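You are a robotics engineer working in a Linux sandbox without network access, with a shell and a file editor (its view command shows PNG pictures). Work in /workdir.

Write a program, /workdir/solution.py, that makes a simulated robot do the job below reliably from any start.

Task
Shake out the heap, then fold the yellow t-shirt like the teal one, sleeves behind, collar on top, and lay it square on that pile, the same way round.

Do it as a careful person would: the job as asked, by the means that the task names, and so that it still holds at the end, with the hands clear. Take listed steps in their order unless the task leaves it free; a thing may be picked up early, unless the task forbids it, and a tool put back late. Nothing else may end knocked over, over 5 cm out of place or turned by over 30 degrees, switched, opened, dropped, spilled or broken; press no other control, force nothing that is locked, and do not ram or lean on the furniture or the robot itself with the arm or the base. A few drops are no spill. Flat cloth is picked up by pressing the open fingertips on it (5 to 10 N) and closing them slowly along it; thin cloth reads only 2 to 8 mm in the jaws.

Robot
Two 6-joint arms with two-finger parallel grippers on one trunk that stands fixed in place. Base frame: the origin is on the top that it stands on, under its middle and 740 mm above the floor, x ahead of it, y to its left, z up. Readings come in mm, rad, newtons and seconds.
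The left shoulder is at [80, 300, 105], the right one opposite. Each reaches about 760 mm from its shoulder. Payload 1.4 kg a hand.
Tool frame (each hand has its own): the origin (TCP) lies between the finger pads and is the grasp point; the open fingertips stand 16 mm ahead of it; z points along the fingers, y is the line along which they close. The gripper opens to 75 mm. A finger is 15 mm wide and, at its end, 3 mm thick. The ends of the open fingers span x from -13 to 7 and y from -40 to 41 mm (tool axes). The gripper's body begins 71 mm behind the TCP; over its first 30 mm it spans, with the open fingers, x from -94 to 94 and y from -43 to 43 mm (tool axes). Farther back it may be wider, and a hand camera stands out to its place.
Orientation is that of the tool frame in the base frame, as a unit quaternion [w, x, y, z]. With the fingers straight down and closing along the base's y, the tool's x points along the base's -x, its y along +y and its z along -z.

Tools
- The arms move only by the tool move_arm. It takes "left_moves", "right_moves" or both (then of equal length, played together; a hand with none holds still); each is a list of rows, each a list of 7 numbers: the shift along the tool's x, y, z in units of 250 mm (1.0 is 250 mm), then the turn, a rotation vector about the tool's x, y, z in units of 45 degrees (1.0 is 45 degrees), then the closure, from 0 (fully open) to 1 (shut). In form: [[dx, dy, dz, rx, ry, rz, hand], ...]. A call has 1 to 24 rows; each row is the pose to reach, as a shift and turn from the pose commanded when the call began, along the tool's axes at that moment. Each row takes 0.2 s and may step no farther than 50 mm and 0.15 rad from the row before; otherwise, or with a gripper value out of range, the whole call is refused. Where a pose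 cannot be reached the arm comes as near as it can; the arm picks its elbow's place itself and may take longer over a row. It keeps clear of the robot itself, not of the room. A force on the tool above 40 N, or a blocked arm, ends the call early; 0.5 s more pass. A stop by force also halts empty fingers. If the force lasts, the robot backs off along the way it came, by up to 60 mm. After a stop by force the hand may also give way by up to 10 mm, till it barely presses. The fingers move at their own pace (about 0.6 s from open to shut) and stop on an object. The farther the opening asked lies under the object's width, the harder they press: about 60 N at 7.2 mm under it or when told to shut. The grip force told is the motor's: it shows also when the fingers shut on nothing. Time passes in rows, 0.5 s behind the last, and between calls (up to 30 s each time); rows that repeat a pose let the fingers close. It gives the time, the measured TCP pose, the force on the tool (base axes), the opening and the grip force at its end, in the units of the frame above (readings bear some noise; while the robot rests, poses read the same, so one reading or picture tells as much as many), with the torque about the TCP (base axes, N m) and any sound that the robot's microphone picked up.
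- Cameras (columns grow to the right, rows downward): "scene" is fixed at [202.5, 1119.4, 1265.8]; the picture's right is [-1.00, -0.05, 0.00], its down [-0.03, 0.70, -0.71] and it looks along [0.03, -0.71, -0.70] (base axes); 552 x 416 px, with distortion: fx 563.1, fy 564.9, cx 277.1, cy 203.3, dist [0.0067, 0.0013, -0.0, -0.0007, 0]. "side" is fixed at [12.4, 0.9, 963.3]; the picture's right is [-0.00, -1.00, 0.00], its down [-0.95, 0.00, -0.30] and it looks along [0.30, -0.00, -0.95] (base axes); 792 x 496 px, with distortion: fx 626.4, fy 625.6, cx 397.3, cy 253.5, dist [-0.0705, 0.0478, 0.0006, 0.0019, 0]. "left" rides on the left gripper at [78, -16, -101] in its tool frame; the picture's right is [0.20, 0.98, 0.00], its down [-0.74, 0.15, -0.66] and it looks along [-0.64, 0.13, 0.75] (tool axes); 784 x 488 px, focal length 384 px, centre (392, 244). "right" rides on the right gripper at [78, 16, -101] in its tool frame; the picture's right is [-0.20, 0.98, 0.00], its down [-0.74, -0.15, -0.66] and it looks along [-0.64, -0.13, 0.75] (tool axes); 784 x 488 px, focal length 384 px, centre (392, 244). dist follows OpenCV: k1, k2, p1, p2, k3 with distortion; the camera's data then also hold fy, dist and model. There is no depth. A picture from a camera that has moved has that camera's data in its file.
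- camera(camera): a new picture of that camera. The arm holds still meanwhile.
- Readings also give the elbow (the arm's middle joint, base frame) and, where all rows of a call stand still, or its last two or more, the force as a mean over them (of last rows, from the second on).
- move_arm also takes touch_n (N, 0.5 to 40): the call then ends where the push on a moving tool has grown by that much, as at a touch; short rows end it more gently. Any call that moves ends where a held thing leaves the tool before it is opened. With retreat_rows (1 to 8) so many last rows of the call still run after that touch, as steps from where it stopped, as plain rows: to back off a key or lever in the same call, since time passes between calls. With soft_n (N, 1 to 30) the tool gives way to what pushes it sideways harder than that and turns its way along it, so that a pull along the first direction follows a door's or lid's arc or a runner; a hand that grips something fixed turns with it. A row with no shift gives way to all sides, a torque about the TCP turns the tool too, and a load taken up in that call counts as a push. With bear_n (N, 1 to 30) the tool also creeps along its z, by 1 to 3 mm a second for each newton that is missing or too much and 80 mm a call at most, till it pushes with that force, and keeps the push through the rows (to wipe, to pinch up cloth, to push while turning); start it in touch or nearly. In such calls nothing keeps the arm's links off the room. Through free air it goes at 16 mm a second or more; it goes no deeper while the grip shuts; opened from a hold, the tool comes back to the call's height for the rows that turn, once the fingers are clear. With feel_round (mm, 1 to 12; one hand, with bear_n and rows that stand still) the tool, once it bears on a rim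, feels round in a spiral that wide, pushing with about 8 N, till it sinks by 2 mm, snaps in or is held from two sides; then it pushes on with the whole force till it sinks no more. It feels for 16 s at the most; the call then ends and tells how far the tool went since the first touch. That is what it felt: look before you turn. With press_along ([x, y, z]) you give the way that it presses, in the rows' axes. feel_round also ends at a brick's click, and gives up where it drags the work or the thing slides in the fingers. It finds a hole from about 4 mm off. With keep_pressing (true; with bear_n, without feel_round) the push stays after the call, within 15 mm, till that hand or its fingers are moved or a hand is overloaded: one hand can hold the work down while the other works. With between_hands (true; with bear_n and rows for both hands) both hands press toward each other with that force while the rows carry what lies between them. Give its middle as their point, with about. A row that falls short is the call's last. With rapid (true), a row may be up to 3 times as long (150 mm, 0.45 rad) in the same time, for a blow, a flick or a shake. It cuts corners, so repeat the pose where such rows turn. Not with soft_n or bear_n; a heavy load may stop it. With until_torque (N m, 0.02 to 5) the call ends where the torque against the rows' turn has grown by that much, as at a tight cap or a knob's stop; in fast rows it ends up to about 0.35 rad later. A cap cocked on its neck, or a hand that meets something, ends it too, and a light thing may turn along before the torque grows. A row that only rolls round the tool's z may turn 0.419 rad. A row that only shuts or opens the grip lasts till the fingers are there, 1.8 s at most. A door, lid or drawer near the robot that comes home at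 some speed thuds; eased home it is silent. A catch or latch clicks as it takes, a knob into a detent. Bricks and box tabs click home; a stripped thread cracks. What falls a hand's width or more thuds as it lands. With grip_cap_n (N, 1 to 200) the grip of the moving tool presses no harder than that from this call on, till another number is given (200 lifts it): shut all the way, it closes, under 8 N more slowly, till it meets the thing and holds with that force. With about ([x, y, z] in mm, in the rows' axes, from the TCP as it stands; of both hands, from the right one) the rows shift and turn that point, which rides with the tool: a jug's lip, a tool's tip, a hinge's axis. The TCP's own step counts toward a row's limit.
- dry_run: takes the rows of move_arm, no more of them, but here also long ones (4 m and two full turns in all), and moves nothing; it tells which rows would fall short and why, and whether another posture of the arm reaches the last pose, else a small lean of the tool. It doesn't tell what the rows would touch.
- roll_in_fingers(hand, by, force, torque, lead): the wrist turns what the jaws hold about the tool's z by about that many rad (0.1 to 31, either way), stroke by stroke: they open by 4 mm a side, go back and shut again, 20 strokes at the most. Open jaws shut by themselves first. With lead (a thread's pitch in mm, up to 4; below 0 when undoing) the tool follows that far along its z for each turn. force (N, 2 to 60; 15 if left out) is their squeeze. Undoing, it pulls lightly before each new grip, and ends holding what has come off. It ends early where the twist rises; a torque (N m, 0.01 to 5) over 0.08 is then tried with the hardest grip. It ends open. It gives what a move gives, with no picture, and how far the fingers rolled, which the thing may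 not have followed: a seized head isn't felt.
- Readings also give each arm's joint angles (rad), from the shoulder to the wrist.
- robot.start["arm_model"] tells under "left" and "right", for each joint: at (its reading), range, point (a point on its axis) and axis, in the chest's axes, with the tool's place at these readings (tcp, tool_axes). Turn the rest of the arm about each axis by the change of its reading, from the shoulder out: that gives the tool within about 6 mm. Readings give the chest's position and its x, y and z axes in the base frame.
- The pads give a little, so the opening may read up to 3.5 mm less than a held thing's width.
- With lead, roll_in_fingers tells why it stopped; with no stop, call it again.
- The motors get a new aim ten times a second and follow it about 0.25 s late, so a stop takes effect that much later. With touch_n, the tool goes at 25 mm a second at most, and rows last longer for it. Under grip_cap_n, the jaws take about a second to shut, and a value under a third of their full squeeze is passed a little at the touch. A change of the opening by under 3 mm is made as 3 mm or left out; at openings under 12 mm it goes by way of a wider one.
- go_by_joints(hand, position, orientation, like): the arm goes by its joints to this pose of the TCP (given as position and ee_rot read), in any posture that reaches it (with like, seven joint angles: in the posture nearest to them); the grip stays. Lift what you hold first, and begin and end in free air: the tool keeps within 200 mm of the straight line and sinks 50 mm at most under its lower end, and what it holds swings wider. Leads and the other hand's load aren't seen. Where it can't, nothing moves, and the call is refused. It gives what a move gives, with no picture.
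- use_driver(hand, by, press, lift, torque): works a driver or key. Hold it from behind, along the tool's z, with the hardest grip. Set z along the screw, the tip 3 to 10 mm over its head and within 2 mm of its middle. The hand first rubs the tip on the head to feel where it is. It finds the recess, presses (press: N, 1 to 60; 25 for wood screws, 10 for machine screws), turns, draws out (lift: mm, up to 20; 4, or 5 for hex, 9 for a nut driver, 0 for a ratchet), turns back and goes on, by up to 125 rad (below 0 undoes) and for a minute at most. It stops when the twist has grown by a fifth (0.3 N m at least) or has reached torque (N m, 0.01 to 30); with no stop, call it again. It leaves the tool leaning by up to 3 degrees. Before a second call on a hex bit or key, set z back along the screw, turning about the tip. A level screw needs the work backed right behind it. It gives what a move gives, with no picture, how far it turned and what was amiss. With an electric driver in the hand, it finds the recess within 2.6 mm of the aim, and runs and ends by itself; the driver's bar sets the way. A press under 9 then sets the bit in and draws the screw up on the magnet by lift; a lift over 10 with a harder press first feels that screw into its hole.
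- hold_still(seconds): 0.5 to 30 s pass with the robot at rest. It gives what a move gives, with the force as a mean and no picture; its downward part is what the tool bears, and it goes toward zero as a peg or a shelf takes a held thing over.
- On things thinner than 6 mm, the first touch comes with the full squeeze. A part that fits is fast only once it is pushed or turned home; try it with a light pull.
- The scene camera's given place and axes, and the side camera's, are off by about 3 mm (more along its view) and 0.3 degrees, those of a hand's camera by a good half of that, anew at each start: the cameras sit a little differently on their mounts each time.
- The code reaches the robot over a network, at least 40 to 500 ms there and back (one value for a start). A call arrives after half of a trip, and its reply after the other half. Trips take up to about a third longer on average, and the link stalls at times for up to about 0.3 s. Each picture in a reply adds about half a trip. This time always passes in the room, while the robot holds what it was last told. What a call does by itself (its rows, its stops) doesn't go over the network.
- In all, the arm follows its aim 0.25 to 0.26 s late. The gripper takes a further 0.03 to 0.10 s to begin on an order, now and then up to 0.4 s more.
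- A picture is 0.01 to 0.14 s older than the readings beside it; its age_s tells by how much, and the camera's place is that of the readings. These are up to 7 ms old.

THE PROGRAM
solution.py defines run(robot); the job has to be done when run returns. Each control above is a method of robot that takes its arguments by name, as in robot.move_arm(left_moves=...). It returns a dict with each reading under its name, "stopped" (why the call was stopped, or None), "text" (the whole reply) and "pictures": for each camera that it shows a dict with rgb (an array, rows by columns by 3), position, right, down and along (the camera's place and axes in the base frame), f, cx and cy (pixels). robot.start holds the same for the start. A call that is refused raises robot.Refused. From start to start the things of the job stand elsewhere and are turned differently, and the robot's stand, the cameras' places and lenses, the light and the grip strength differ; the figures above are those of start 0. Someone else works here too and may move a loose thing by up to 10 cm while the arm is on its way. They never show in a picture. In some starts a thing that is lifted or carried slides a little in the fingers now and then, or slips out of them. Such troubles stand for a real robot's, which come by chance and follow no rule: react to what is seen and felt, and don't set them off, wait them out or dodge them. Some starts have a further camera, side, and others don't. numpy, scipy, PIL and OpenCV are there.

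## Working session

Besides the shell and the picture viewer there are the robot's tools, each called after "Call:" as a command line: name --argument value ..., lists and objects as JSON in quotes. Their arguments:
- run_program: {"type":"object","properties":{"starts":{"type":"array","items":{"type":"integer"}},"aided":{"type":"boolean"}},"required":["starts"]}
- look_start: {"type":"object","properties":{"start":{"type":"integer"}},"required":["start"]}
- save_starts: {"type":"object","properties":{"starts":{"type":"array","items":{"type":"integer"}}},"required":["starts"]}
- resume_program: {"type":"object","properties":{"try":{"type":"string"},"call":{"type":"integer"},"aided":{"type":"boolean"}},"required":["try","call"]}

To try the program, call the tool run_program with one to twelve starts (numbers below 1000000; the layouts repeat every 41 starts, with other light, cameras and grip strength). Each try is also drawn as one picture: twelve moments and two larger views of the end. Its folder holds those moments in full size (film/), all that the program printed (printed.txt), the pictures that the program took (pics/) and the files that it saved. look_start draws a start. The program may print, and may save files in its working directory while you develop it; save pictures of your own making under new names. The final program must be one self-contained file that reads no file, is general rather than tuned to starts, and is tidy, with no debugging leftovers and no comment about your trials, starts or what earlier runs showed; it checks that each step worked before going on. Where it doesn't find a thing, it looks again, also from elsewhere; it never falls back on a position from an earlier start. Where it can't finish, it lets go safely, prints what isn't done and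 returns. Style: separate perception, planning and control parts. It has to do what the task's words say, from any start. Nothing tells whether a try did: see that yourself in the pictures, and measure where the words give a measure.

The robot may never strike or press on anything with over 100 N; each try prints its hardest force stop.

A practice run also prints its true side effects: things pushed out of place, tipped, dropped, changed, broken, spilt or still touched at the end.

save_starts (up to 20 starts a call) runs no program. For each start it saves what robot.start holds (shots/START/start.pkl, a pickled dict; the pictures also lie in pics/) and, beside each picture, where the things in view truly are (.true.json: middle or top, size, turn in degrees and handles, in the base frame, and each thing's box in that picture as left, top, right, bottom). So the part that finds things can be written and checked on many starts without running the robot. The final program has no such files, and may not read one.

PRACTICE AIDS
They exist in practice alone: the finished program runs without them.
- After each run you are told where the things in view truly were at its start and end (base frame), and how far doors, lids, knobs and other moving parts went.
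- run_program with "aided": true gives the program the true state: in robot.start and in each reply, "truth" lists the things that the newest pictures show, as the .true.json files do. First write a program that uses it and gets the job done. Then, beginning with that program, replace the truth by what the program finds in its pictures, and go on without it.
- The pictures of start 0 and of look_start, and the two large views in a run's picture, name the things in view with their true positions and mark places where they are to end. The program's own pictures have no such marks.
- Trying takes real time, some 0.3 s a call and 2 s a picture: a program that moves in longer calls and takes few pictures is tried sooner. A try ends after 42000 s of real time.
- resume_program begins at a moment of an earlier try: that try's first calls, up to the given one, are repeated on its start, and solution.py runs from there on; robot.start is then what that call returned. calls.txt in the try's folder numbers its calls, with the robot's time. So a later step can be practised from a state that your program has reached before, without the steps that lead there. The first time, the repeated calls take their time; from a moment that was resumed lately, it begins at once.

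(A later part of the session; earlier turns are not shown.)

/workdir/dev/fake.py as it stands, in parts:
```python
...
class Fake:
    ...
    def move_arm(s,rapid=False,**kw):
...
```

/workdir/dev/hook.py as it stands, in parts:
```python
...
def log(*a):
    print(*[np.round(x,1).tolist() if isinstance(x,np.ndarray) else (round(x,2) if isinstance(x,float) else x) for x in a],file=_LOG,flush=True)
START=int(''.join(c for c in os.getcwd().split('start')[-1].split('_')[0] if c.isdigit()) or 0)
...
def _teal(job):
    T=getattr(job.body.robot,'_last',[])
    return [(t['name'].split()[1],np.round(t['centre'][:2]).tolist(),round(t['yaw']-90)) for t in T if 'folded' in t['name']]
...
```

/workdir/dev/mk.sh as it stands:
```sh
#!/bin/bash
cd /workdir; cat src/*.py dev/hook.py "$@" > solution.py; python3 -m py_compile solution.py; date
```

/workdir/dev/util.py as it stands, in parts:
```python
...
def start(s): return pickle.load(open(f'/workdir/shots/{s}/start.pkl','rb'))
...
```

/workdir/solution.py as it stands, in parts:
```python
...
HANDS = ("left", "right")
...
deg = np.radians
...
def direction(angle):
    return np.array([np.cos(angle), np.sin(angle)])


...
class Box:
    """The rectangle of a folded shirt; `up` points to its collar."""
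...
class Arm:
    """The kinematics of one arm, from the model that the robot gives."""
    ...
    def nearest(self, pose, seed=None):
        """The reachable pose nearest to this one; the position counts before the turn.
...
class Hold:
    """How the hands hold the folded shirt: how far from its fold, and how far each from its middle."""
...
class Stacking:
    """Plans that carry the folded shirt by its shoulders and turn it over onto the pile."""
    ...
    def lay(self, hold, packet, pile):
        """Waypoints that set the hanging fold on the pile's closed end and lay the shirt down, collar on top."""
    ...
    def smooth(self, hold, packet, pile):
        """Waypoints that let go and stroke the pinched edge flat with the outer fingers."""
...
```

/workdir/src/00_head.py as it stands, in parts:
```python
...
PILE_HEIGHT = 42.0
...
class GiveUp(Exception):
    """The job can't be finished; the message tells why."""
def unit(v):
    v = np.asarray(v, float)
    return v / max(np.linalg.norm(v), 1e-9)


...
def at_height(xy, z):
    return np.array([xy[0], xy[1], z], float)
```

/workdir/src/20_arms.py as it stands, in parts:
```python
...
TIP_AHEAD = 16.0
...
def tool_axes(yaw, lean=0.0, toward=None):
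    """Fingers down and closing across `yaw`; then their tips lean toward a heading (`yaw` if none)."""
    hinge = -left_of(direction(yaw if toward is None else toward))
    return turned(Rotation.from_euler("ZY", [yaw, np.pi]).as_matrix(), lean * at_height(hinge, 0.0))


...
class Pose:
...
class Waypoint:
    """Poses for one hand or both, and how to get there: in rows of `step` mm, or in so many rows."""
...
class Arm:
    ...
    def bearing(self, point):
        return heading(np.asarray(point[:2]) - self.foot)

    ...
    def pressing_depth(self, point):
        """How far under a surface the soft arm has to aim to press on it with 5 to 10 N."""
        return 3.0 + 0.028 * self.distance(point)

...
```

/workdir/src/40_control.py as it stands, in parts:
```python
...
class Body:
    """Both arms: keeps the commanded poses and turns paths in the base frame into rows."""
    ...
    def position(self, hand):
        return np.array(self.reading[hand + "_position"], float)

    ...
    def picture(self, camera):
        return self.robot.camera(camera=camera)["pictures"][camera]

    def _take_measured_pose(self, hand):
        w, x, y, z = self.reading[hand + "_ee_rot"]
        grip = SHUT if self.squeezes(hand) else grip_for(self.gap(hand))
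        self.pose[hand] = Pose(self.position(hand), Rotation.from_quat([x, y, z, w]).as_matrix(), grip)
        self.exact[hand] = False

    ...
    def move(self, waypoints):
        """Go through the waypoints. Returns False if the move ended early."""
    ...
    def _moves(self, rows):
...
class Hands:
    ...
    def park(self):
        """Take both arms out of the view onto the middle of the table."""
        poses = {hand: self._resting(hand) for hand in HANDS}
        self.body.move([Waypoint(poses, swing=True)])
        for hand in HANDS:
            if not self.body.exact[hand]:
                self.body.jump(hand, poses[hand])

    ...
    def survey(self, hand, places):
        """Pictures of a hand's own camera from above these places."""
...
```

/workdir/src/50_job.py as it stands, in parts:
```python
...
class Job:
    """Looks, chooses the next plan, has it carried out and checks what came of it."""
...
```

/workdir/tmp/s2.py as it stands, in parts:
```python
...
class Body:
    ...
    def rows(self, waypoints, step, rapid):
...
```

Call:
run_program --starts '[77777,31,100,1002,2003,3004,4005,5006,6007,7008,8009,9010]' --aided true

```text
start 77777: the program ran to its end; ended at 28 s after 22 calls; force stops 0; side effects: child pile was pushed out of place; picture: runs/042_start77777/film.png
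truly, at the start (base frame, mm): yellow t-shirt middle [327.0, -139.0, 32.0], its own corners (two of the hem, then the upper outer ends) [[406.0, -135.0, 1.0], [334.0, -144.0, 1.0], [278.0, -41.0, 1.0], [382.0, -216.0, 1.0]], the middle of its top edge [243.0, -117.0, 5.0], 21% lying open; folded teal t-shirt middle [245.0, 495.0, 31.0], turned 94.0 degrees; folded red t-shirt middle [244.0, 490.0, 10.0], turned 91.0 degrees
truly, at the end (base frame, mm): yellow t-shirt middle [327.0, -139.0, 32.0], its own corners (two of the hem, then the upper outer ends) [[406.0, -135.0, 1.0], [334.0, -144.0, 1.0], [278.0, -41.0, 1.0], [382.0, -216.0, 1.0]], the middle of its top edge [243.0, -117.0, 5.0], 21% lying open; folded teal t-shirt middle [288.0, 254.0, 31.0], turned 92.0 degrees; folded red t-shirt middle [289.0, 251.0, 10.0], turned 89.0 degrees
Not done: the yellow t-shirt is not shaken out (test).

start 31: the program ran to its end; ended at 29 s after 22 calls; force stops 0; side effects: child pile was pushed out of place; picture: runs/042_start31/film.png
truly, at the start (base frame, mm): yellow t-shirt middle [333.0, -221.0, 32.0], its own corners (two of the hem, then the upper outer ends) [[254.0, -225.0, 1.0], [326.0, -216.0, 1.0], [382.0, -319.0, 1.0], [278.0, -144.0, 1.0]], the middle of its top edge [417.0, -243.0, 5.0], 20% lying open; folded teal t-shirt middle [351.0, 460.0, 31.0], turned 89.0 degrees; folded red t-shirt middle [353.0, 459.0, 10.0], turned 86.0 degrees
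truly, at the end (base frame, mm): yellow t-shirt middle [333.0, -221.0, 32.0], its own corners (two of the hem, then the upper outer ends) [[254.0, -225.0, 1.0], [326.0, -216.0, 1.0], [382.0, -319.0, 1.0], [278.0, -144.0, 1.0]], the middle of its top edge [417.0, -243.0, 5.0], 20% lying open; folded teal t-shirt middle [304.0, 229.0, 31.0], turned 87.0 degrees; folded red t-shirt middle [306.0, 230.0, 10.0], turned 84.0 degrees
Not done: the yellow t-shirt is not shaken out (test).

start 100: the program ran to its end; ended at 36 s after 22 calls; force stops 0; side effects: child pile was pushed out of place; picture: runs/042_start100/film.png
truly, at the start (base frame, mm): yellow t-shirt middle [333.0, -121.0, 32.0], its own corners (two of the hem, then the upper outer ends) [[254.0, -125.0, 1.0], [326.0, -116.0, 1.0], [382.0, -219.0, 1.0], [278.0, -44.0, 1.0]], the middle of its top edge [417.0, -143.0, 5.0], 20% lying open; folded red t-shirt middle [222.0, 562.0, 10.0], turned 77.0 degrees; folded teal t-shirt middle [220.0, 561.0, 31.0], turned 79.0 degrees
truly, at the end (base frame, mm): yellow t-shirt middle [333.0, -121.0, 32.0], its own corners (two of the hem, then the upper outer ends) [[254.0, -125.0, 1.0], [326.0, -116.0, 1.0], [382.0, -219.0, 1.0], [278.0, -44.0, 1.0]], the middle of its top edge [417.0, -143.0, 5.0], 20% lying open; folded teal t-shirt middle [264.0, 336.0, 31.0], turned 75.0 degrees; folded red t-shirt middle [266.0, 335.0, 10.0], turned 73.0 degrees
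Not done: the yellow t-shirt is not shaken out (test).

start 1002: the program ran to its end; ended at 28 s after 22 calls; force stops 0; side effects: child pile was pushed out of place; picture: runs/042_start1002/film.png
truly, at the start (base frame, mm): yellow t-shirt middle [333.0, -121.0, 32.0], its own corners (two of the hem, then the upper outer ends) [[254.0, -125.0, 1.0], [326.0, -116.0, 1.0], [382.0, -219.0, 1.0], [278.0, -44.0, 1.0]], the middle of its top edge [417.0, -143.0, 5.0], 20% lying open; folded red t-shirt middle [222.0, 562.0, 10.0], turned 77.0 degrees; folded teal t-shirt middle [220.0, 561.0, 31.0], turned 79.0 degrees
truly, at the end (base frame, mm): yellow t-shirt middle [333.0, -121.0, 32.0], its own corners (two of the hem, then the upper outer ends) [[254.0, -125.0, 1.0], [326.0, -116.0, 1.0], [382.0, -219.0, 1.0], [278.0, -44.0, 1.0]], the middle of its top edge [417.0, -143.0, 5.0], 20% lying open; folded teal t-shirt middle [278.0, 339.0, 31.0], turned 72.0 degrees; folded red t-shirt middle [280.0, 335.0, 10.0], turned 69.0 degrees
Not done: the yellow t-shirt is not shaken out (test).

start 2003: the program ran to its end; ended at 33 s after 22 calls; force stops 1, the hardest at 40 N; side effects: child pile was pushed out of place; picture: runs/042_start2003/film.png
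truly, at the start (base frame, mm): yellow t-shirt middle [333.0, -121.0, 32.0], its own corners (two of the hem, then the upper outer ends) [[254.0, -125.0, 1.0], [326.0, -116.0, 1.0], [382.0, -219.0, 1.0], [278.0, -44.0, 1.0]], the middle of its top edge [417.0, -143.0, 5.0], 20% lying open; folded red t-shirt middle [217.0, 516.0, 10.0], turned 75.0 degrees; folded teal t-shirt middle [215.0, 517.0, 31.0], turned 77.0 degrees
truly, at the end (base frame, mm): yellow t-shirt middle [333.0, -121.0, 32.0], its own corners (two of the hem, then the upper outer ends) [[254.0, -125.0, 1.0], [326.0, -116.0, 1.0], [382.0, -219.0, 1.0], [278.0, -44.0, 1.0]], the middle of its top edge [417.0, -143.0, 5.0], 20% lying open; folded teal t-shirt middle [282.0, 303.0, 31.0], turned 77.0 degrees; folded red t-shirt middle [274.0, 317.0, 10.0], turned 74.0 degrees
Not done: the yellow t-shirt is not shaken out (test).

start 3004: the program ran to its end; ended at 29 s after 22 calls; force stops 1, the hardest at 40 N; side effects: child pile was pushed out of place; picture: runs/042_start3004/film.png
truly, at the start (base frame, mm): yellow t-shirt middle [327.0, -239.0, 32.0], its own corners (two of the hem, then the upper outer ends) [[406.0, -235.0, 1.0], [334.0, -244.0, 1.0], [278.0, -141.0, 1.0], [382.0, -316.0, 1.0]], the middle of its top edge [243.0, -217.0, 5.0], 21% lying open; folded teal t-shirt middle [283.0, 356.0, 31.0], turned 108.0 degrees; folded red t-shirt middle [285.0, 350.0, 10.0], turned 106.0 degrees
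truly, at the end (base frame, mm): yellow t-shirt middle [327.0, -239.0, 32.0], its own corners (two of the hem, then the upper outer ends) [[406.0, -235.0, 1.0], [334.0, -244.0, 1.0], [278.0, -141.0, 1.0], [382.0, -316.0, 1.0]], the middle of its top edge [243.0, -217.0, 5.0], 21% lying open; folded teal t-shirt middle [323.0, 172.0, 31.0], turned 115.0 degrees; folded red t-shirt middle [318.0, 192.0, 10.0], turned 110.0 degrees
Not done: the yellow t-shirt is not shaken out (test).

start 4005: the program ran to its end; ended at 35 s after 22 calls; force stops 0; side effects: child pile was pushed out of place; picture: runs/042_start4005/film.png
truly, at the start (base frame, mm): yellow t-shirt middle [327.0, -239.0, 32.0], its own corners (two of the hem, then the upper outer ends) [[406.0, -235.0, 1.0], [334.0, -244.0, 1.0], [278.0, -141.0, 1.0], [382.0, -316.0, 1.0]], the middle of its top edge [243.0, -217.0, 5.0], 21% lying open; folded teal t-shirt middle [349.0, 468.0, 31.0], turned 105.0 degrees; folded red t-shirt middle [350.0, 459.0, 10.0], turned 102.0 degrees
truly, at the end (base frame, mm): yellow t-shirt middle [327.0, -239.0, 32.0], its own corners (two of the hem, then the upper outer ends) [[406.0, -235.0, 1.0], [334.0, -244.0, 1.0], [278.0, -141.0, 1.0], [382.0, -316.0, 1.0]], the middle of its top edge [243.0, -217.0, 5.0], 21% lying open; folded teal t-shirt middle [303.0, 237.0, 31.0], turned 101.0 degrees; folded red t-shirt middle [305.0, 230.0, 10.0], turned 99.0 degrees
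Not done: the yellow t-shirt is not shaken out (test).

start 5006: the program ran to its end; ended at 29 s after 22 calls; force stops 0; side effects: child pile was pushed out of place; picture: runs/042_start5006/film.png
truly, at the start (base frame, mm): yellow t-shirt middle [327.0, -239.0, 32.0], its own corners (two of the hem, then the upper outer ends) [[406.0, -235.0, 1.0], [334.0, -244.0, 1.0], [278.0, -141.0, 1.0], [382.0, -316.0, 1.0]], the middle of its top edge [243.0, -217.0, 5.0], 21% lying open; folded teal t-shirt middle [299.0, 368.0, 31.0], turned 82.0 degrees; folded red t-shirt middle [301.0, 370.0, 10.0], turned 79.0 degrees
truly, at the end (base frame, mm): yellow t-shirt middle [327.0, -239.0, 32.0], its own corners (two of the hem, then the upper outer ends) [[406.0, -235.0, 1.0], [334.0, -244.0, 1.0], [278.0, -141.0, 1.0], [382.0, -316.0, 1.0]], the middle of its top edge [243.0, -217.0, 5.0], 21% lying open; folded teal t-shirt middle [347.0, 205.0, 31.0], turned 75.0 degrees; folded red t-shirt middle [348.0, 203.0, 10.0], turned 72.0 degrees
Not done: the yellow t-shirt is not shaken out (test).

start 6007: the program ran to its end; ended at 33 s after 22 calls; force stops 0; side effects: child pile was pushed out of place; picture: runs/042_start6007/film.png
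truly, at the start (base frame, mm): yellow t-shirt middle [327.0, -239.0, 32.0], its own corners (two of the hem, then the upper outer ends) [[406.0, -235.0, 1.0], [334.0, -244.0, 1.0], [278.0, -141.0, 1.0], [382.0, -316.0, 1.0]], the middle of its top edge [243.0, -217.0, 5.0], 21% lying open; folded teal t-shirt middle [287.0, 423.0, 31.0], turned 71.0 degrees; folded red t-shirt middle [289.0, 417.0, 10.0], turned 69.0 degrees
truly, at the end (base frame, mm): yellow t-shirt middle [327.0, -239.0, 32.0], its own corners (two of the hem, then the upper outer ends) [[406.0, -235.0, 1.0], [334.0, -244.0, 1.0], [278.0, -141.0, 1.0], [382.0, -316.0, 1.0]], the middle of its top edge [243.0, -217.0, 5.0], 21% lying open; folded teal t-shirt middle [306.0, 194.0, 31.0], turned 69.0 degrees; folded red t-shirt middle [304.0, 228.0, 10.0], turned 66.0 degrees
Not done: the yellow t-shirt is not shaken out (test).

start 7008: the program ran to its end; ended at 33 s after 22 calls; force stops 0; side effects: child pile was pushed out of place; child pile was pushed out of place; picture: runs/042_start7008/film.png
truly, at the start (base frame, mm): yellow t-shirt middle [333.0, -221.0, 32.0], its own corners (two of the hem, then the upper outer ends) [[254.0, -225.0, 1.0], [326.0, -216.0, 1.0], [382.0, -319.0, 1.0], [278.0, -144.0, 1.0]], the middle of its top edge [417.0, -243.0, 5.0], 20% lying open; folded teal t-shirt middle [344.0, 441.0, 31.0], turned 109.0 degrees; folded red t-shirt middle [346.0, 435.0, 10.0], turned 106.0 degrees
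truly, at the end (base frame, mm): yellow t-shirt middle [333.0, -221.0, 32.0], its own corners (two of the hem, then the upper outer ends) [[254.0, -225.0, 1.0], [326.0, -216.0, 1.0], [382.0, -319.0, 1.0], [278.0, -144.0, 1.0]], the middle of its top edge [417.0, -243.0, 5.0], 20% lying open; folded teal t-shirt middle [309.0, 205.0, 31.0], turned 104.0 degrees; folded red t-shirt middle [323.0, 249.0, 10.0], turned 102.0 degrees
Not done: the yellow t-shirt is not shaken out (test).

start 8009: the program ran to its end; ended at 30 s after 22 calls; force stops 0; side effects: child pile was pushed out of place; picture: runs/042_start8009/film.png
truly, at the start (base frame, mm): yellow t-shirt middle [333.0, -121.0, 32.0], its own corners (two of the hem, then the upper outer ends) [[254.0, -125.0, 1.0], [326.0, -116.0, 1.0], [382.0, -219.0, 1.0], [278.0, -44.0, 1.0]], the middle of its top edge [417.0, -143.0, 5.0], 20% lying open; folded red t-shirt middle [191.0, 536.0, 10.0], turned 73.0 degrees; folded teal t-shirt middle [189.0, 538.0, 31.0], turned 76.0 degrees
truly, at the end (base frame, mm): yellow t-shirt middle [333.0, -121.0, 32.0], its own corners (two of the hem, then the upper outer ends) [[254.0, -125.0, 1.0], [326.0, -116.0, 1.0], [382.0, -219.0, 1.0], [278.0, -44.0, 1.0]], the middle of its top edge [417.0, -143.0, 5.0], 20% lying open; folded teal t-shirt middle [254.0, 312.0, 31.0], turned 79.0 degrees; folded red t-shirt middle [255.0, 313.0, 10.0], turned 76.0 degrees
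Not done: the yellow t-shirt is not shaken out (test).

start 9010: the program ran to its end; ended at 31 s after 22 calls; force stops 0; side effects: child pile was pushed out of place; picture: runs/042_start9010/film.png
truly, at the start (base frame, mm): yellow t-shirt middle [333.0, -221.0, 32.0], its own corners (two of the hem, then the upper outer ends) [[254.0, -225.0, 1.0], [326.0, -216.0, 1.0], [382.0, -319.0, 1.0], [278.0, -144.0, 1.0]], the middle of its top edge [417.0, -243.0, 5.0], 20% lying open; folded teal t-shirt middle [351.0, 460.0, 31.0], turned 89.0 degrees; folded red t-shirt middle [353.0, 459.0, 10.0], turned 86.0 degrees
truly, at the end (base frame, mm): yellow t-shirt middle [333.0, -221.0, 32.0], its own corners (two of the hem, then the upper outer ends) [[254.0, -225.0, 1.0], [326.0, -216.0, 1.0], [382.0, -319.0, 1.0], [278.0, -144.0, 1.0]], the middle of its top edge [417.0, -243.0, 5.0], 20% lying open; folded teal t-shirt middle [304.0, 228.0, 31.0], turned 84.0 degrees; folded red t-shirt middle [303.0, 257.0, 10.0], turned 81.0 degrees
Not done: the yellow t-shirt is not shaken out (test).
```

```bash
cd /workdir && for d in runs/042_*; do echo "== $d $(grep S0 $d/log.txt)"; grep -E "RES|Trace|Error" $d/log.txt | cut -c1-200; done
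```

```text
== runs/042_start100 S0 {'teal': ([220.0, 561.0], -11), 'red': ([222.0, 562.0], -13)}
RES f 3.2 F [1.3, 3.2, 17.0] [-3.2, 7.8, 18.0] lag [4.3, 31.8] teal 61.0 red 65.0
RES f 2.4 F [4.3, 3.2, 27.0] [-1.1, 9.3, 20.2] lag [-4.6, -6.9] teal 56.0 red 56.0
RES f 1.8 F [4.1, 1.8, 20.7] [1.0, 7.1, 13.2] lag [-9.8, -13.3] teal 56.0 red 55.0
RES f 1.2 F [2.8, 1.7, 11.8] [-1.6, 3.2, 4.3] lag [-11.5, -17.5] teal 56.0 red 55.0
== runs/042_start1002 S0 {'teal': ([220.0, 561.0], -11), 'red': ([222.0, 562.0], -13)}
RES f 3.2 F [1.8, 2.3, 16.9] [-2.4, 7.8, 16.1] lag [5.3, 29.9] teal 52.0 red 54.0
RES f 2.4 F [0.7, 0.8, 9.8] [-0.1, 7.4, 13.2] lag [4.9, 19.6] teal 56.0 red 58.0
RES f 1.8 F [0.4, -1.1, 9.6] [0.8, 4.6, 9.5] lag [1.7, 8.7] teal 64.0 red 65.0
RES f 1.2 F [-1.1, -0.2, 3.4] [-1.5, 4.5, 6.3] lag [-0.6, 7.6] teal 57.0 red 57.0
== runs/042_start2003 S0 {'teal': ([215.0, 517.0], -13), 'red': ([217.0, 516.0], -15)}
RES f 3.2 F [1.9, -0.3, 18.7] [-4.1, 6.9, 17.1] lag [9.2, 33.9] teal 64.0 red 64.0
RES f 2.4 F [-0.1, 0.9, 0.1] [-1.6, 7.0, 14.9] lag [-3.5, 10.2] teal 29.0 red 11.0
RES f 1.8 F [0.8, -0.4, 9.1] [0.0, 3.9, 7.4] lag [4.1, 9.4] teal 67.0 red 69.0
RES f 1.2 F [0.9, -0.3, 3.9] [-2.8, 2.3, 4.4] lag [-1.4, 6.5] teal 64.0 red 64.0
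== runs/042_start3004 S0 {'teal': ([283.0, 356.0], 18), 'red': ([285.0, 350.0], 16)}
RES f 3.2 F [1.8, 3.1, 18.5] [-1.9, 9.4, 21.1] lag [-0.4, 30.8] teal 63.0 red 63.0
RES f 2.4 F [2.1, -0.4, 30.2] [-1.2, 11.0, 22.5] lag [-9.5, -1.7] teal 53.0 red 52.0
RES f 1.8 F [-1.1, -0.2, 0.8] [-3.1, 4.0, 8.7] lag [-9.6, 6.5] teal 27.0 red 4.0
RES f 1.2 F [0.7, 1.0, 3.9] [-4.1, 3.2, 3.8] lag [-15.3, 11.1] teal 48.0 red 45.0
== runs/042_start31 S0 {'teal': ([351.0, 460.0], -1), 'red': ([353.0, 459.0], -4)}
RES f 3.2 F [1.2, -0.8, 15.6] [-0.3, 7.5, 16.5] lag [21.8, 28.7] teal 61.0 red 58.0
RES f 2.4 F [4.5, -1.1, 26.5] [1.3, 10.7, 23.8] lag [-5.1, -3.0] teal 61.0 red 61.0
RES f 1.8 F [3.6, -0.3, 22.1] [2.4, 8.0, 18.3] lag [-12.9, -7.5] teal 56.0 red 57.0
RES f 1.2 F [3.3, -0.4, 14.2] [1.0, 5.8, 8.5] lag [-24.0, -7.1] teal 57.0 red 57.0
== runs/042_start4005 S0 {'teal': ([349.0, 468.0], 15), 'red': ([350.0, 459.0], 12)}
RES f 3.2 F [1.7, 0.0, 17.0] [-0.5, 8.6, 16.1] lag [19.6, 27.0] teal 66.0 red 64.0
RES f 2.4 F [3.4, -0.4, 26.1] [2.7, 10.1, 23.0] lag [-6.3, -2.8] teal 58.0 red 58.0
RES f 1.8 F [5.0, 0.2, 20.5] [3.1, 5.3, 14.6] lag [-14.7, -7.6] teal 58.0 red 58.0
RES f 1.2 F [2.8, -0.2, 13.8] [-0.8, 5.6, 7.3] lag [-22.2, -6.1] teal 53.0 red 53.0
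== runs/042_start5006 S0 {'teal': ([299.0, 368.0], -8), 'red': ([301.0, 370.0], -11)}
RES f 3.2 F [2.8, -0.2, 18.8] [1.0, 8.4, 18.4] lag [7.2, 22.8] teal 57.0 red 58.0
RES f 2.4 F [0.4, -1.6, 14.1] [-1.1, 3.2, 7.7] lag [-0.1, 15.8] teal 57.0 red 57.0
RES f 1.8 F [0.6, -0.9, 9.2] [-1.5, 4.9, 6.5] lag [-7.5, 16.4] teal 54.0 red 54.0
RES f 1.2 F [0.9, -1.5, 2.8] [-5.5, -0.3, 4.0] lag [-23.3, 3.7] teal 44.0 red 43.0
== runs/042_start6007 S0 {'teal': ([287.0, 423.0], -19), 'red': ([289.0, 417.0], -21)}
RES f 3.2 F [3.0, -1.6, 18.0] [-1.3, 8.0, 16.9] lag [8.6, 19.1] teal 59.0 red 59.0
RES f 2.4 F [2.1, -2.0, 13.8] [1.2, 5.3, 12.9] lag [4.3, 11.0] teal 63.0 red 64.0
RES f 1.8 F [1.6, 0.2, 7.6] [-0.7, 4.4, 8.6] lag [-1.6, 11.8] teal 61.0 red 60.0
RES f 1.2 F [1.0, -0.7, 4.6] [-2.8, 3.9, 5.6] lag [-6.5, 11.8] teal 47.0 red 7.0
== runs/042_start7008 S0 {'teal': ([344.0, 441.0], 19), 'red': ([346.0, 435.0], 16)}
RES f 3.2 F [3.3, 0.7, 16.9] [0.3, 8.7, 15.8] lag [16.9, 24.3] teal 57.0 red 58.0
RES f 2.4 F [2.7, -1.2, 11.8] [0.7, 3.7, 9.6] lag [11.3, 15.2] teal 59.0 red 59.0
RES f 1.8 F [0.7, -0.1, 7.8] [2.9, 3.9, 5.6] lag [6.8, 7.9] teal 62.0 red 62.0
RES f 1.2 F [0.5, -1.0, 3.8] [-0.8, 4.2, 4.4] lag [1.9, 5.1] teal 62.0 red 8.0
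== runs/042_start77777 S0 {'teal': ([245.0, 495.0], 4)}
RES f 3.2 F [0.2, 1.3, 19.0] [-2.8, 7.7, 17.5] lag [9.6, 38.2] teal 63.0
RES f 2.4 F [3.2, 0.3, 29.4] [-1.8, 10.3, 25.4] lag [-9.2, -14.5] teal 62.0 red 63.0
RES f 1.8 F [3.3, -0.2, 21.0] [0.4, 3.0, 12.8] lag [-15.6, -12.3] teal 56.0 red 56.0
RES f 1.2 F [2.3, 0.8, 10.5] [-1.6, 3.3, 2.2] lag [-17.2, -20.3] teal 63.0 red 63.0
== runs/042_start8009 S0 {'teal': ([189.0, 538.0], -14), 'red': ([191.0, 536.0], -17)}
RES f 3.2 F [2.7, 0.6, 18.9] [-3.9, 6.9, 19.3] lag [4.4, 35.2] teal 64.0 red 63.0
RES f 2.4 F [4.5, 2.7, 30.3] [-4.3, 10.9, 24.2] lag [-7.0, -7.0] teal 59.0 red 58.0
RES f 1.8 F [2.5, 1.7, 23.0] [-0.1, 8.9, 14.2] lag [-12.1, -11.0] teal 55.0 red 54.0
RES f 1.2 F [2.8, 2.1, 14.1] [-3.5, 4.0, 5.0] lag [-16.4, -20.3] teal 57.0 red 57.0
== runs/042_start9010 S0 {'teal': ([351.0, 460.0], -1), 'red': ([353.0, 459.0], -4)}
RES f 3.2 F [2.1, 0.0, 16.5] [0.8, 8.2, 16.5] lag [20.7, 32.4] teal 64.0 red 36.0
RES f 2.4 F [4.2, -0.1, 27.9] [1.0, 9.9, 22.9] lag [-6.0, -3.5] teal 57.0 red 56.0
RES f 1.8 F [4.1, -0.5, 22.4] [3.9, 6.5, 16.3] lag [-15.6, -10.1] teal 56.0 red 57.0
RES f 1.2 F [4.1, -0.4, 13.7] [0.1, 5.9, 7.2] lag [-23.5, -13.3] teal 59.0 red 59.0
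```

```bash
cd /workdir && cat > dev/e26.py <<'E'
def _state(job):
    job.body.picture('left')
    return {n:(np.array(c),y) for n,c,y in _teal(job)}
def _play(self, rows, rapid):
    self.reading = self.robot.move_arm(**self._moves(rows))
    if self.reading["stopped"]:
        for hand in rows[0]: self._take_measured_pose(hand)
        return False
    self.pose.update(rows[-1]); return True
Body._play=_play
def _do(job):
    b=job.body; arm=b.arms['left']
    job.hands.park()
    job.hands.survey('left',[(280.,500.)])
    S=_state(job); S.setdefault('red',S['teal'])
    f={77777:1.8,31:1.8,6007:1.2,7008:1.2}.get(START,3.2)
    p=S['teal'][0].astype(float)+([5,-30] if START==77777 else 0); d=unit(np.array([310.,200.])-p)*180
    def at(part,height=None,**pace):
        place=p+part*d
        height=-f*arm.pressing_depth(place) if height is None else height
        return Waypoint({'left':Pose(at_height(place,PILE_HEIGHT+TIP_AHEAD+height),tool_axes(arm.bearing(p)))},**pace)
    b.move([at(0,80,swing=True),at(0,14),at(0,rows=3),at(0,rows=2)])
    for k in range(1,10):
        b.move([at(k/9,rows=1)]); F=b.reading['left_ft_force']; P=b.position('left')
        N=_state(job)
        log('RES',k*20,'F',F,'hand',round((P[:2]-p)@unit(d)),round(P[2]),*[f"{n} {np.round((N[n][0]-S[n][0])@unit(d))}" for n in ('teal','red') if n in N])
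    b.move([at(1,80,rows=4)])
    raise GiveUp('test')
Job.do=_do
Job.wind_up=lambda s: None
E
dev/mk.sh dev/e26.py
```

```text
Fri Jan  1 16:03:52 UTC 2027
```

Call:
run_program --starts '[77777,31,6007,7008,9010]' --aided true

```text
start 77777: the program ran to its end; ended at 19 s after 26 calls; force stops 0; side effects: child pile was pushed out of place; picture: runs/043_start77777/film.png
truly, at the start (base frame, mm): yellow t-shirt middle [327.0, -139.0, 32.0], its own corners (two of the hem, then the upper outer ends) [[406.0, -135.0, 1.0], [334.0, -144.0, 1.0], [278.0, -41.0, 1.0], [382.0, -216.0, 1.0]], the middle of its top edge [243.0, -117.0, 5.0], 21% lying open; folded teal t-shirt middle [245.0, 495.0, 31.0], turned 94.0 degrees; folded red t-shirt middle [244.0, 490.0, 10.0], turned 91.0 degrees
truly, at the end (base frame, mm): yellow t-shirt middle [327.0, -139.0, 32.0], its own corners (two of the hem, then the upper outer ends) [[406.0, -135.0, 1.0], [334.0, -144.0, 1.0], [278.0, -41.0, 1.0], [382.0, -216.0, 1.0]], the middle of its top edge [243.0, -117.0, 5.0], 21% lying open; folded teal t-shirt middle [294.0, 323.0, 31.0], turned 94.0 degrees; folded red t-shirt middle [292.0, 320.0, 10.0], turned 91.0 degrees
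Not done: the yellow t-shirt is not shaken out (test).

start 31: the program ran to its end; ended at 21 s after 26 calls; force stops 0; side effects: child pile was pushed out of place; picture: runs/043_start31/film.png
truly, at the start (base frame, mm): yellow t-shirt middle [333.0, -221.0, 32.0], its own corners (two of the hem, then the upper outer ends) [[254.0, -225.0, 1.0], [326.0, -216.0, 1.0], [382.0, -319.0, 1.0], [278.0, -144.0, 1.0]], the middle of its top edge [417.0, -243.0, 5.0], 20% lying open; folded teal t-shirt middle [351.0, 460.0, 31.0], turned 89.0 degrees; folded red t-shirt middle [353.0, 459.0, 10.0], turned 86.0 degrees
truly, at the end (base frame, mm): yellow t-shirt middle [333.0, -221.0, 32.0], its own corners (two of the hem, then the upper outer ends) [[254.0, -225.0, 1.0], [326.0, -216.0, 1.0], [382.0, -319.0, 1.0], [278.0, -144.0, 1.0]], the middle of its top edge [417.0, -243.0, 5.0], 20% lying open; folded teal t-shirt middle [333.0, 300.0, 31.0], turned 86.0 degrees; folded red t-shirt middle [335.0, 302.0, 10.0], turned 83.0 degrees
Not done: the yellow t-shirt is not shaken out (test).

start 6007: the program ran to its end; ended at 25 s after 26 calls; force stops 0; side effects: child pile was pushed out of place; picture: runs/043_start6007/film.png
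truly, at the start (base frame, mm): yellow t-shirt middle [327.0, -239.0, 32.0], its own corners (two of the hem, then the upper outer ends) [[406.0, -235.0, 1.0], [334.0, -244.0, 1.0], [278.0, -141.0, 1.0], [382.0, -316.0, 1.0]], the middle of its top edge [243.0, -217.0, 5.0], 21% lying open; folded teal t-shirt middle [287.0, 423.0, 31.0], turned 71.0 degrees; folded red t-shirt middle [289.0, 417.0, 10.0], turned 69.0 degrees
truly, at the end (base frame, mm): yellow t-shirt middle [327.0, -239.0, 32.0], its own corners (two of the hem, then the upper outer ends) [[406.0, -235.0, 1.0], [334.0, -244.0, 1.0], [278.0, -141.0, 1.0], [382.0, -316.0, 1.0]], the middle of its top edge [243.0, -217.0, 5.0], 21% lying open; folded teal t-shirt middle [300.0, 265.0, 31.0], turned 69.0 degrees; folded red t-shirt middle [301.0, 264.0, 10.0], turned 67.0 degrees
Not done: the yellow t-shirt is not shaken out (test).

start 7008: the program ran to its end; ended at 25 s after 26 calls; force stops 0; side effects: child pile was pushed out of place; picture: runs/043_start7008/film.png
truly, at the start (base frame, mm): yellow t-shirt middle [333.0, -221.0, 32.0], its own corners (two of the hem, then the upper outer ends) [[254.0, -225.0, 1.0], [326.0, -216.0, 1.0], [382.0, -319.0, 1.0], [278.0, -144.0, 1.0]], the middle of its top edge [417.0, -243.0, 5.0], 20% lying open; folded teal t-shirt middle [344.0, 441.0, 31.0], turned 109.0 degrees; folded red t-shirt middle [346.0, 435.0, 10.0], turned 106.0 degrees
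truly, at the end (base frame, mm): yellow t-shirt middle [333.0, -221.0, 32.0], its own corners (two of the hem, then the upper outer ends) [[254.0, -225.0, 1.0], [326.0, -216.0, 1.0], [382.0, -319.0, 1.0], [278.0, -144.0, 1.0]], the middle of its top edge [417.0, -243.0, 5.0], 20% lying open; folded teal t-shirt middle [329.0, 284.0, 31.0], turned 100.0 degrees; folded red t-shirt middle [330.0, 278.0, 10.0], turned 98.0 degrees
Not done: the yellow t-shirt is not shaken out (test).

start 9010: the program ran to its end; ended at 23 s after 26 calls; force stops 0; side effects: child pile was pushed out of place; picture: runs/043_start9010/film.png
truly, at the start (base frame, mm): yellow t-shirt middle [333.0, -221.0, 32.0], its own corners (two of the hem, then the upper outer ends) [[254.0, -225.0, 1.0], [326.0, -216.0, 1.0], [382.0, -319.0, 1.0], [278.0, -144.0, 1.0]], the middle of its top edge [417.0, -243.0, 5.0], 20% lying open; folded teal t-shirt middle [351.0, 460.0, 31.0], turned 89.0 degrees; folded red t-shirt middle [353.0, 459.0, 10.0], turned 86.0 degrees
truly, at the end (base frame, mm): yellow t-shirt middle [333.0, -221.0, 32.0], its own corners (two of the hem, then the upper outer ends) [[254.0, -225.0, 1.0], [326.0, -216.0, 1.0], [382.0, -319.0, 1.0], [278.0, -144.0, 1.0]], the middle of its top edge [417.0, -243.0, 5.0], 20% lying open; folded teal t-shirt middle [341.0, 299.0, 31.0], turned 84.0 degrees; folded red t-shirt middle [342.0, 302.0, 10.0], turned 82.0 degrees
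Not done: the yellow t-shirt is not shaken out (test).
```

```bash
cd /workdir && for d in runs/043_*; do echo "== $d"; grep -E "RES|Trace|Error" $d/log.txt | cut -c1-200; done
```

```text
== runs/043_start31
RES 20 F [1.3, 4.4, 9.3] hand 7 52 teal 7.0 red 7.0
RES 40 F [1.1, 5.5, 9.4] hand 24 52 teal 23.0 red 23.0
RES 60 F [2.4, 5.2, 10.5] hand 43 52 teal 40.0 red 40.0
RES 80 F [1.3, 4.5, 8.1] hand 63 52 teal 60.0 red 59.0
RES 100 F [1.8, 5.4, 8.8] hand 85 52 teal 82.0 red 81.0
RES 120 F [2.7, 5.5, 8.7] hand 106 52 teal 102.0 red 100.0
RES 140 F [1.8, 5.4, 9.3] hand 126 52 teal 120.0 red 119.0
RES 160 F [1.4, 4.6, 9.2] hand 146 52 teal 139.0 red 138.0
RES 180 F [1.1, 5.5, 8.5] hand 165 52 teal 159.0 red 157.0
== runs/043_start6007
RES 20 F [1.6, 4.9, 5.8] hand 9 53 teal 6.0 red 5.0
RES 40 F [1.4, 5.0, 6.2] hand 30 53 teal 22.0 red 18.0
RES 60 F [0.9, 3.1, 7.6] hand 50 52 teal 41.0 red 37.0
RES 80 F [0.7, 2.3, 2.4] hand 70 52 teal 61.0 red 56.0
RES 100 F [2.0, 2.6, 4.5] hand 91 52 teal 80.0 red 76.0
RES 120 F [1.1, 3.0, 4.3] hand 112 52 teal 101.0 red 96.0
RES 140 F [1.4, 3.7, 5.6] hand 132 52 teal 120.0 red 116.0
RES 160 F [-1.9, 4.0, 5.6] hand 153 52 teal 140.0 red 135.0
RES 180 F [-2.9, 2.6, 3.5] hand 172 52 teal 159.0 red 153.0
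== runs/043_start7008
RES 20 F [1.5, 2.3, 2.1] hand 9 52 teal 6.0 red 5.0
RES 40 F [2.5, 4.5, 5.6] hand 28 52 teal 22.0 red 22.0
RES 60 F [1.6, 2.9, 3.7] hand 48 52 teal 42.0 red 42.0
RES 80 F [3.3, 4.6, 5.3] hand 69 52 teal 62.0 red 62.0
RES 100 F [2.8, 3.8, 5.5] hand 91 52 teal 83.0 red 83.0
RES 120 F [2.8, 3.7, 3.7] hand 113 52 teal 103.0 red 104.0
RES 140 F [2.3, 3.7, 3.0] hand 133 52 teal 121.0 red 122.0
RES 160 F [2.8, 3.0, 3.2] hand 154 52 teal 139.0 red 142.0
RES 180 F [2.4, 4.4, 7.1] hand 172 52 teal 156.0 red 157.0
== runs/043_start77777
RES 20 F [0.6, 4.2, 8.7] hand 9 53 teal 9.0 red 15.0
RES 40 F [-0.3, 4.9, 7.5] hand 27 54 teal 27.0 red 33.0
RES 60 F [-0.3, 3.6, 8.7] hand 45 53 teal 46.0 red 51.0
RES 80 F [0.8, 4.4, 8.7] hand 65 53 teal 66.0 red 72.0
RES 100 F [0.0, 4.4, 9.4] hand 87 52 teal 89.0 red 94.0
RES 120 F [0.4, 5.4, 8.7] hand 108 52 teal 112.0 red 116.0
RES 140 F [-0.2, 6.1, 10.5] hand 129 52 teal 134.0 red 138.0
RES 160 F [0.5, 4.6, 7.6] hand 152 51 teal 157.0 red 160.0
RES 180 F [-0.6, 4.3, 8.7] hand 172 51 teal 178.0 red 180.0
== runs/043_start9010
RES 20 F [0.0, 7.1, 16.6] hand -2 50 teal -0.0 red 0.0
RES 40 F [-2.3, 9.4, 18.0] hand 1 53 teal -0.0 red 0.0
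RES 60 F [-1.4, 8.8, 17.7] hand 25 52 teal 24.0 red 24.0
RES 80 F [-0.6, 8.2, 15.8] hand 44 52 teal 42.0 red 43.0
RES 100 F [0.7, 9.3, 17.5] hand 64 52 teal 61.0 red 61.0
RES 120 F [0.7, 8.4, 16.6] hand 85 52 teal 81.0 red 80.0
RES 140 F [0.7, 7.8, 16.3] hand 107 51 teal 102.0 red 101.0
RES 160 F [2.2, 8.1, 16.7] hand 129 51 teal 124.0 red 123.0
RES 180 F [2.4, 7.2, 15.5] hand 151 51 teal 144.0 red 142.0
```

```bash
cd /workdir && grep -A3 "STROKE push" runs/041_start13/log.txt | cut -c1-170 | head -12; grep -A3 "STROKE push" runs/041_start22/log.txt | cut -c1-170 | head; grep -E "STROKE|TRUE" runs/041_start22/log.txt runs/041_start17/log.txt runs/041_start23/log.txt| cut -c10-150; grep -h "row 17" runs/041_start14/log.txt; cat tmp/simpush.py dev/piles.py | head -60
```

```text
STROKE push from mid [318.0, 269.0] up -16 to mid [314.0, 370.0] up -14 goal mid [319.0, 370.0] up -14
#36 t=78.8 real 3 move_arm n=15 | l [368, 256, 161] gap 75.1/0 F [-3, 1, -2] 
#37 t=84.3 real 6 move_arm n=24 | l [379, 259, 29] gap 75.1/0 F [-3, 1, 0] 
#38 t=85.6 real 1 move_arm n=3 | l [379, 256, 136] gap 75.1/0 F [1, 0, -1] 
--
STROKE push from mid [292.0, 338.0] up -14 to mid [286.0, 363.0] up -14 goal mid [319.0, 370.0] up -14
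#44 t=98.6 real 3 move_arm n=15 | l [349, 251, 150] gap 75.1/0 F [-1, 0, 0] 
#45 t=103.0 real 4 move_arm n=18 | l [329, 235, 139] gap 75.1/0 F [0, -1, -1] 
#46 t=105.7 real 2 move_arm n=10 | l [218, -105, 201] gap 75.1/0 F [-1, 0, 1] | r [190, -541, 230] gap 75.1/0 F [1, -1, 0] 
--
STROKE push from mid [292.0, 337.0] up -14 to mid [286.0, 363.0] up -14 goal mid [319.0, 370.0] up -14
#51 t=115.9 real 3 move_arm n=15 | l [348, 252, 152] gap 75.1/0 F [-2, 1, -1] 
STROKE push from mid [330.0, 274.0] up -17 to mid [333.0, 297.0] up -16 goal mid [331.0, 320.0] up -15
#14 t=32.5 real 3 move_arm n=15 | l [385, 270, 160] gap 75.1/0 F [-4, 1, -2] 
#15 t=37.6 real 5 move_arm n=21 | l [386, 176, 137] gap 75.1/0 F [0, 0, -3] 
#16 t=40.1 real 2 move_arm n=8 | l [221, -111, 195] gap 75.1/0 F [2, 0, 1] | r [190, -539, 229] gap 75.1/0 F [0, 1, -2] 
--
STROKE push from mid [338.0, 289.0] up -16 to None goal mid [331.0, 320.0] up -15
BACK mid [338.0, 289.0] up -164 L 229 W 189 over 0 mid [331.0, 320.0] up -152 L 229 W 189 over 0
#21 t=49.2 real 1 move_arm n=6 | l [278, 521, 167] gap 75.1/0 F [-2, -2, -1] 
#22 t=None cam left open=0.21 top=111.0 own=[[406, -235, 1], [334, -244, 1], [278, -141, 1], [382, -316, 1]] neck=[243, -217, 5]
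start22/log.txt:TRUE [('teal', [337.0, 322.0], 27), ('red', [340.0, 322.0], 24)]
start22/log.txt:STROKE draw from mid [331.0, 320.0] up -15 to mid [331.0, 265.0] up -17 goal mid [331.0, 265.0] up -17
start22/log.txt:TRUE [('red', [339.0, 301.0], 17), ('teal', [336.0, 275.0], 7)]
start22/log.txt:STROKE push from mid [330.0, 274.0] up -17 to mid [333.0, 297.0] up -16 goal mid [331.0, 320.0] up -15
start22/log.txt:TRUE [('teal', [343.0, 291.0], 15), ('red', [339.0, 301.0], 17)]
start22/log.txt:STROKE push from mid [338.0, 289.0] up -16 to None goal mid [331.0, 320.0] up -15
start22/log.txt:TRUE [('teal', [343.0, 291.0], 15), ('red', [339.0, 301.0], 17)]
start17/log.txt:TRUE [('teal', [213.0, 540.0], -20), ('red', [214.0, 533.0], -23)]
start17/log.txt:STROKE draw from mid [213.0, 549.0] up 16 to mid [295.0, 265.0] up 17 goal mid [295.0, 265.0] up 17
start17/log.txt:TRUE [('teal', [295.0, 264.0], -14), ('red', [297.0, 263.0], -17)]
start17/log.txt:STROKE push from mid [295.0, 265.0] up 16 to mid [259.0, 390.0] up -16 goal mid [213.0, 549.0] up 16
start17/log.txt:TRUE [('teal', [287.0, 391.0], 14), ('red', [287.0, 383.0], 12)]
start17/log.txt:STROKE push from mid [285.0, 390.0] up -16 to mid [242.0, 485.0] up -15 goal mid [213.0, 549.0] up 16
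start17/log.txt:TRUE [('teal', [255.0, 481.0], 23), ('red', [256.0, 480.0], 20)]
start17/log.txt:STROKE push from mid [254.0, 479.0] up -15 to mid [217.0, 551.0] up 17 goal mid [213.0, 549.0] up 16
start17/log.txt:TRUE [('teal', [245.0, 539.0], -10), ('red', [245.0, 542.0], -13)]
start17/log.txt:STROKE push from mid [244.0, 548.0] up 17 to None goal mid [213.0, 549.0] up 16
start17/log.txt:TRUE [('teal', [245.0, 539.0], -10), ('red', [245.0, 542.0], -13)]
start23/log.txt:TRUE [('teal', [244.0, 570.0], -20), ('red', [246.0, 563.0], -22)]
start23/log.txt:STROKE draw from mid [242.0, 577.0] up 16 to mid [295.0, 265.0] up 17 goal mid [295.0, 265.0] up 17
start23/log.txt:TRUE [('teal', [299.0, 277.0], -12), ('red', [301.0, 277.0], -15)]
start23/log.txt:STROKE push from mid [297.0, 279.0] up 17 to mid [274.0, 406.0] up -16 goal mid [242.0, 577.0] up 16
start23/log.txt:TRUE [('teal', [282.0, 396.0], 8), ('red', [282.0, 386.0], 5)]
start23/log.txt:STROKE push from mid [279.0, 391.0] up -17 to mid [256.0, 508.0] up -16 goal mid [242.0, 577.0] up 16
start23/log.txt:TRUE [('teal', [269.0, 501.0], 9), ('red', [270.0, 489.0], 7)]
start23/log.txt:STROKE push from mid [265.0, 501.0] up -16 to mid [242.0, 577.0] up 16 goal mid [242.0, 577.0] up 16
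start23/log.txt:TRUE [('teal', [267.0, 562.0], -17), ('red', [268.0, 557.0], -19)]
start23/log.txt:STROKE push from mid [266.0, 569.0] up 16 to None goal mid [242.0, 577.0] up 16
start23/log.txt:TRUE [('teal', [267.0, 562.0], -17), ('red', [268.0, 557.0], -19)]
#67 t=151.4 real 4 move_arm n=23 | l [174, 422, 24] gap 75.0/0 F [2, -3, 0]  left hand out of reach, approached as far as the arm can: row 17 (row 17: the arm would meet the robot's body; short by 13.0 mm and 0.052 rad)
import sys,pickle; sys.path[:0]=['/workdir','/workdir/dev']
import os; os.chdir('/workdir/tmp')
from solution import *
from piles import PILES
st=pickle.load(open('/workdir/shots/0/start.pkl','rb')); chest=np.array(st['chest position'])
S=Shifting({h:Arm(st['arm_model'][h],chest) for h in HANDS}); o=[]
for n,x,y,h in PILES:
    home=Box(np.array([x,y],float),-direction(deg(h)),229,189); p=S.working_place(home); k=0
    while k<6 and not p.is_near(home,16,deg(10)):
        w=S.push(p,home)
        if w is None: break
        p=w[1]; k+=1
    o.append(f'{n}:{k} {np.linalg.norm(p.middle-home.middle):.0f}/{np.degrees(wrap(heading(p.up)-heading(home.up))):.0f}')
print(' | '.join(o))
PILES=[(0, 245, 495, 4), (1, 330, 400, -24), (2, 244, 514, 5), (3, 259, 434, 6), (4, 299, 368, -8), (5, 216, 504, 3), (6, 324, 461, -2), (7, 287, 424, 22), (8, 300, 417, -22), (9, 284, 352, 29), (10, 326, 460, 27), (11, 283, 356, 18), (12, 285, 349, 19), (13, 322, 374, 31), (14, 189, 538, -14), (15, 267, 451, 12), (16, 340, 322, -20), (17, 213, 540, -20), (18, 220, 561, -11), (19, 216, 532, 22), (20, 245, 505, -20), (21, 287, 423, -19), (22, 337, 322, 27), (23, 244, 570, -20), (24, 284, 406, -25), (25, 260, 313, 7), (26, 335, 362, 11), (27, 333, 407, 26), (28, 349, 468, 15), (29, 224, 482, 13), (30, 324, 399, -17), (31, 351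, 460, -1), (32, 277, 357, 6), (33, 205, 565, 3), (34, 230, 536, -17), (35, 215, 517, -13), (36, 297, 417, 22), (37, 203, 531, 14), (38, 344, 441, 19), (39, 287, 433, 10), (40, 229, 481, -8)]
```

```bash
cd /workdir && cat > tmp/laymap.py <<'E'
import sys,pickle; sys.path[:0]=['/workdir','/workdir/dev']
import os; os.chdir('/workdir/tmp')
from solution import *
st=pickle.load(open('/workdir/shots/0/start.pkl','rb')); chest=np.array(st['chest position'])
arms={h:Arm(st['arm_model'][h],chest) for h in HANDS}
S=Stacking(arms); hold=Hold(172.,{'left':78.,'right':-78.})
packet=Box(np.array([290.,25.]),direction(deg(-10)),232,191)
for x in (270,295,320,345):
    print('x',x)
    for y in (240,270,300,330,360):
        row=[]
        for h in (-25,-15,-5,5,15,25,32):
            pile=Box(np.array([x,y],float),-direction(deg(h)),229,189)
            way=S.lay(hold,packet,pile)[2:]+S.smooth(hold,packet,pile)[1:4]
            e={k:np.max([arms[k].nearest(w.poses[k])[2] for w in way],0) for k in HANDS}
            row.append(f"{h:3d}:L{e['left'][0]:2.0f}/{np.degrees(e['left'][1]):2.0f} R{e['right'][0]:2.0f}/{np.degrees(e['right'][1]):2.0f}")
        print(y,' |'.join(row))
E
python3 tmp/laymap.py
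```

```text
x 270
240 -25:L 1/30 R 0/16 |-15:L 1/27 R 1/21 | -5:L 1/24 R 1/26 |  5:L 1/22 R 1/31 | 15:L 0/19 R 1/37 | 25:L 1/17 R 1/43 | 32:L 1/16 R 1/47
270 -25:L 1/33 R 1/20 |-15:L 1/30 R 1/25 | -5:L 1/27 R 1/30 |  5:L 1/24 R 1/35 | 15:L 1/21 R 1/41 | 25:L 1/19 R 1/48 | 32:L 1/18 R 2/52
300 -25:L 1/35 R 1/25 |-15:L 1/32 R 1/29 | -5:L 1/29 R 1/34 |  5:L 1/26 R 1/40 | 15:L 1/24 R 1/46 | 25:L 1/21 R 2/53 | 32:L 1/20 R 2/58
330 -25:L 1/38 R 1/29 |-15:L 1/35 R 1/34 | -5:L 1/32 R 1/39 |  5:L 1/29 R 1/45 | 15:L 1/26 R 2/52 | 25:L 1/23 R 2/59 | 32:L 1/21 R 3/65
360 -25:L 1/40 R 1/34 |-15:L 1/37 R 1/39 | -5:L 1/34 R 1/44 |  5:L 1/31 R 2/51 | 15:L 1/28 R 2/58 | 25:L 1/25 R 9/66 | 32:L 1/23 R13/71
x 295
240 -25:L 1/31 R 1/19 |-15:L 1/28 R 1/23 | -5:L 1/24 R 1/29 |  5:L 0/21 R 1/34 | 15:L 0/18 R 1/40 | 25:L 0/15 R 1/46 | 32:L 1/13 R 2/51
270 -25:L 1/33 R 1/23 |-15:L 1/30 R 1/27 | -5:L 1/27 R 1/33 |  5:L 1/23 R 1/38 | 15:L 0/20 R 1/45 | 25:L 0/17 R 2/51 | 32:L 0/15 R 2/56
300 -25:L 1/36 R 1/27 |-15:L 1/32 R 1/32 | -5:L 1/29 R 1/37 |  5:L 1/26 R 1/43 | 15:L 1/23 R 2/50 | 25:L 0/19 R 2/57 | 32:L 0/17 R 2/62
330 -25:L 1/38 R 1/32 |-15:L 1/35 R 1/36 | -5:L 1/31 R 1/42 |  5:L 1/28 R 2/48 | 15:L 1/25 R 2/55 | 25:L 0/22 R 3/63 | 32:L 0/19 R 9/68
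360 -25:L 1/40 R 1/37 |-15:L 1/37 R 1/41 | -5:L 1/34 R 2/47 |  5:L 1/30 R 2/54 | 15:L 1/27 R 3/62 | 25:L 1/24 R10/70 | 32:L 0/21 R15/77
x 320
240 -25:L 1/32 R 1/21 |-15:L 1/28 R 1/26 | -5:L 1/24 R 1/31 |  5:L 0/21 R 1/37 | 15:L 0/17 R 1/43 | 25:L 0/14 R 2/50 | 32:L 0/12 R 2/54
270 -25:L 1/34 R 1/25 |-15:L 1/30 R 1/30 | -5:L 1/27 R 1/36 |  5:L 0/23 R 1/41 | 15:L 0/19 R 1/48 | 25:L 0/16 R 2/55 | 32:L 0/14 R 2/60
300 -25:L 1/36 R 1/30 |-15:L 1/33 R 1/34 | -5:L 1/29 R 1/40 |  5:L 1/25 R 1/46 | 15:L 0/22 R 2/53 | 25:L 0/18 R 2/60 | 32:L 0/16 R 3/66
330 -25:L 1/38 R 1/34 |-15:L 1/35 R 1/39 | -5:L 1/32 R 1/45 |  5:L 1/28 R 2/52 | 15:L 1/24 R 2/59 | 25:L 0/21 R 9/67 | 32:L 0/18 R11/73
360 -25:L 1/41 R 1/39 |-15:L 1/37 R 1/44 | -5:L 1/34 R 2/50 |  5:L 1/30 R 2/58 | 15:L 1/27 R 9/66 | 25:L 0/23 R14/74 | 32:L 0/20 R21/81
x 345
240 -25:L 1/33 R 1/24 |-15:L 1/29 R 1/29 | -5:L 1/25 R 1/35 |  5:L 0/21 R 1/41 | 15:L 0/17 R 1/47 | 25:L 0/13 R 2/53 | 32:L 0/11 R 2/58
270 -25:L 1/35 R 1/28 |-15:L 1/31 R 1/33 | -5:L 1/27 R 1/39 |  5:L 0/23 R 1/45 | 15:L 0/19 R 2/52 | 25:L 0/15 R 2/59 | 32:L 0/13 R 3/64
300 -25:L 1/37 R 1/32 |-15:L 1/34 R 1/37 | -5:L 1/30 R 1/43 |  5:L 1/26 R 2/50 | 15:L 0/22 R 2/57 | 25:L 0/18 R 3/65 | 32:L 0/15 R10/69
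330 -25:L 1/40 R 1/37 |-15:L 1/36 R 1/42 | -5:L 1/32 R 2/48 |  5:L 1/28 R 2/55 | 15:L 1/24 R 3/64 | 25:L 0/20 R13/71 | 32:L 0/17 R15/79
360 -25:L 1/42 R 1/42 |-15:L 1/38 R 2/47 | -5:L 1/35 R 2/54 |  5:L 1/31 R 3/62 | 15:L 1/26 R12/70 | 25:L 0/22 R20/80 | 32:L 0/20 R30/84
```

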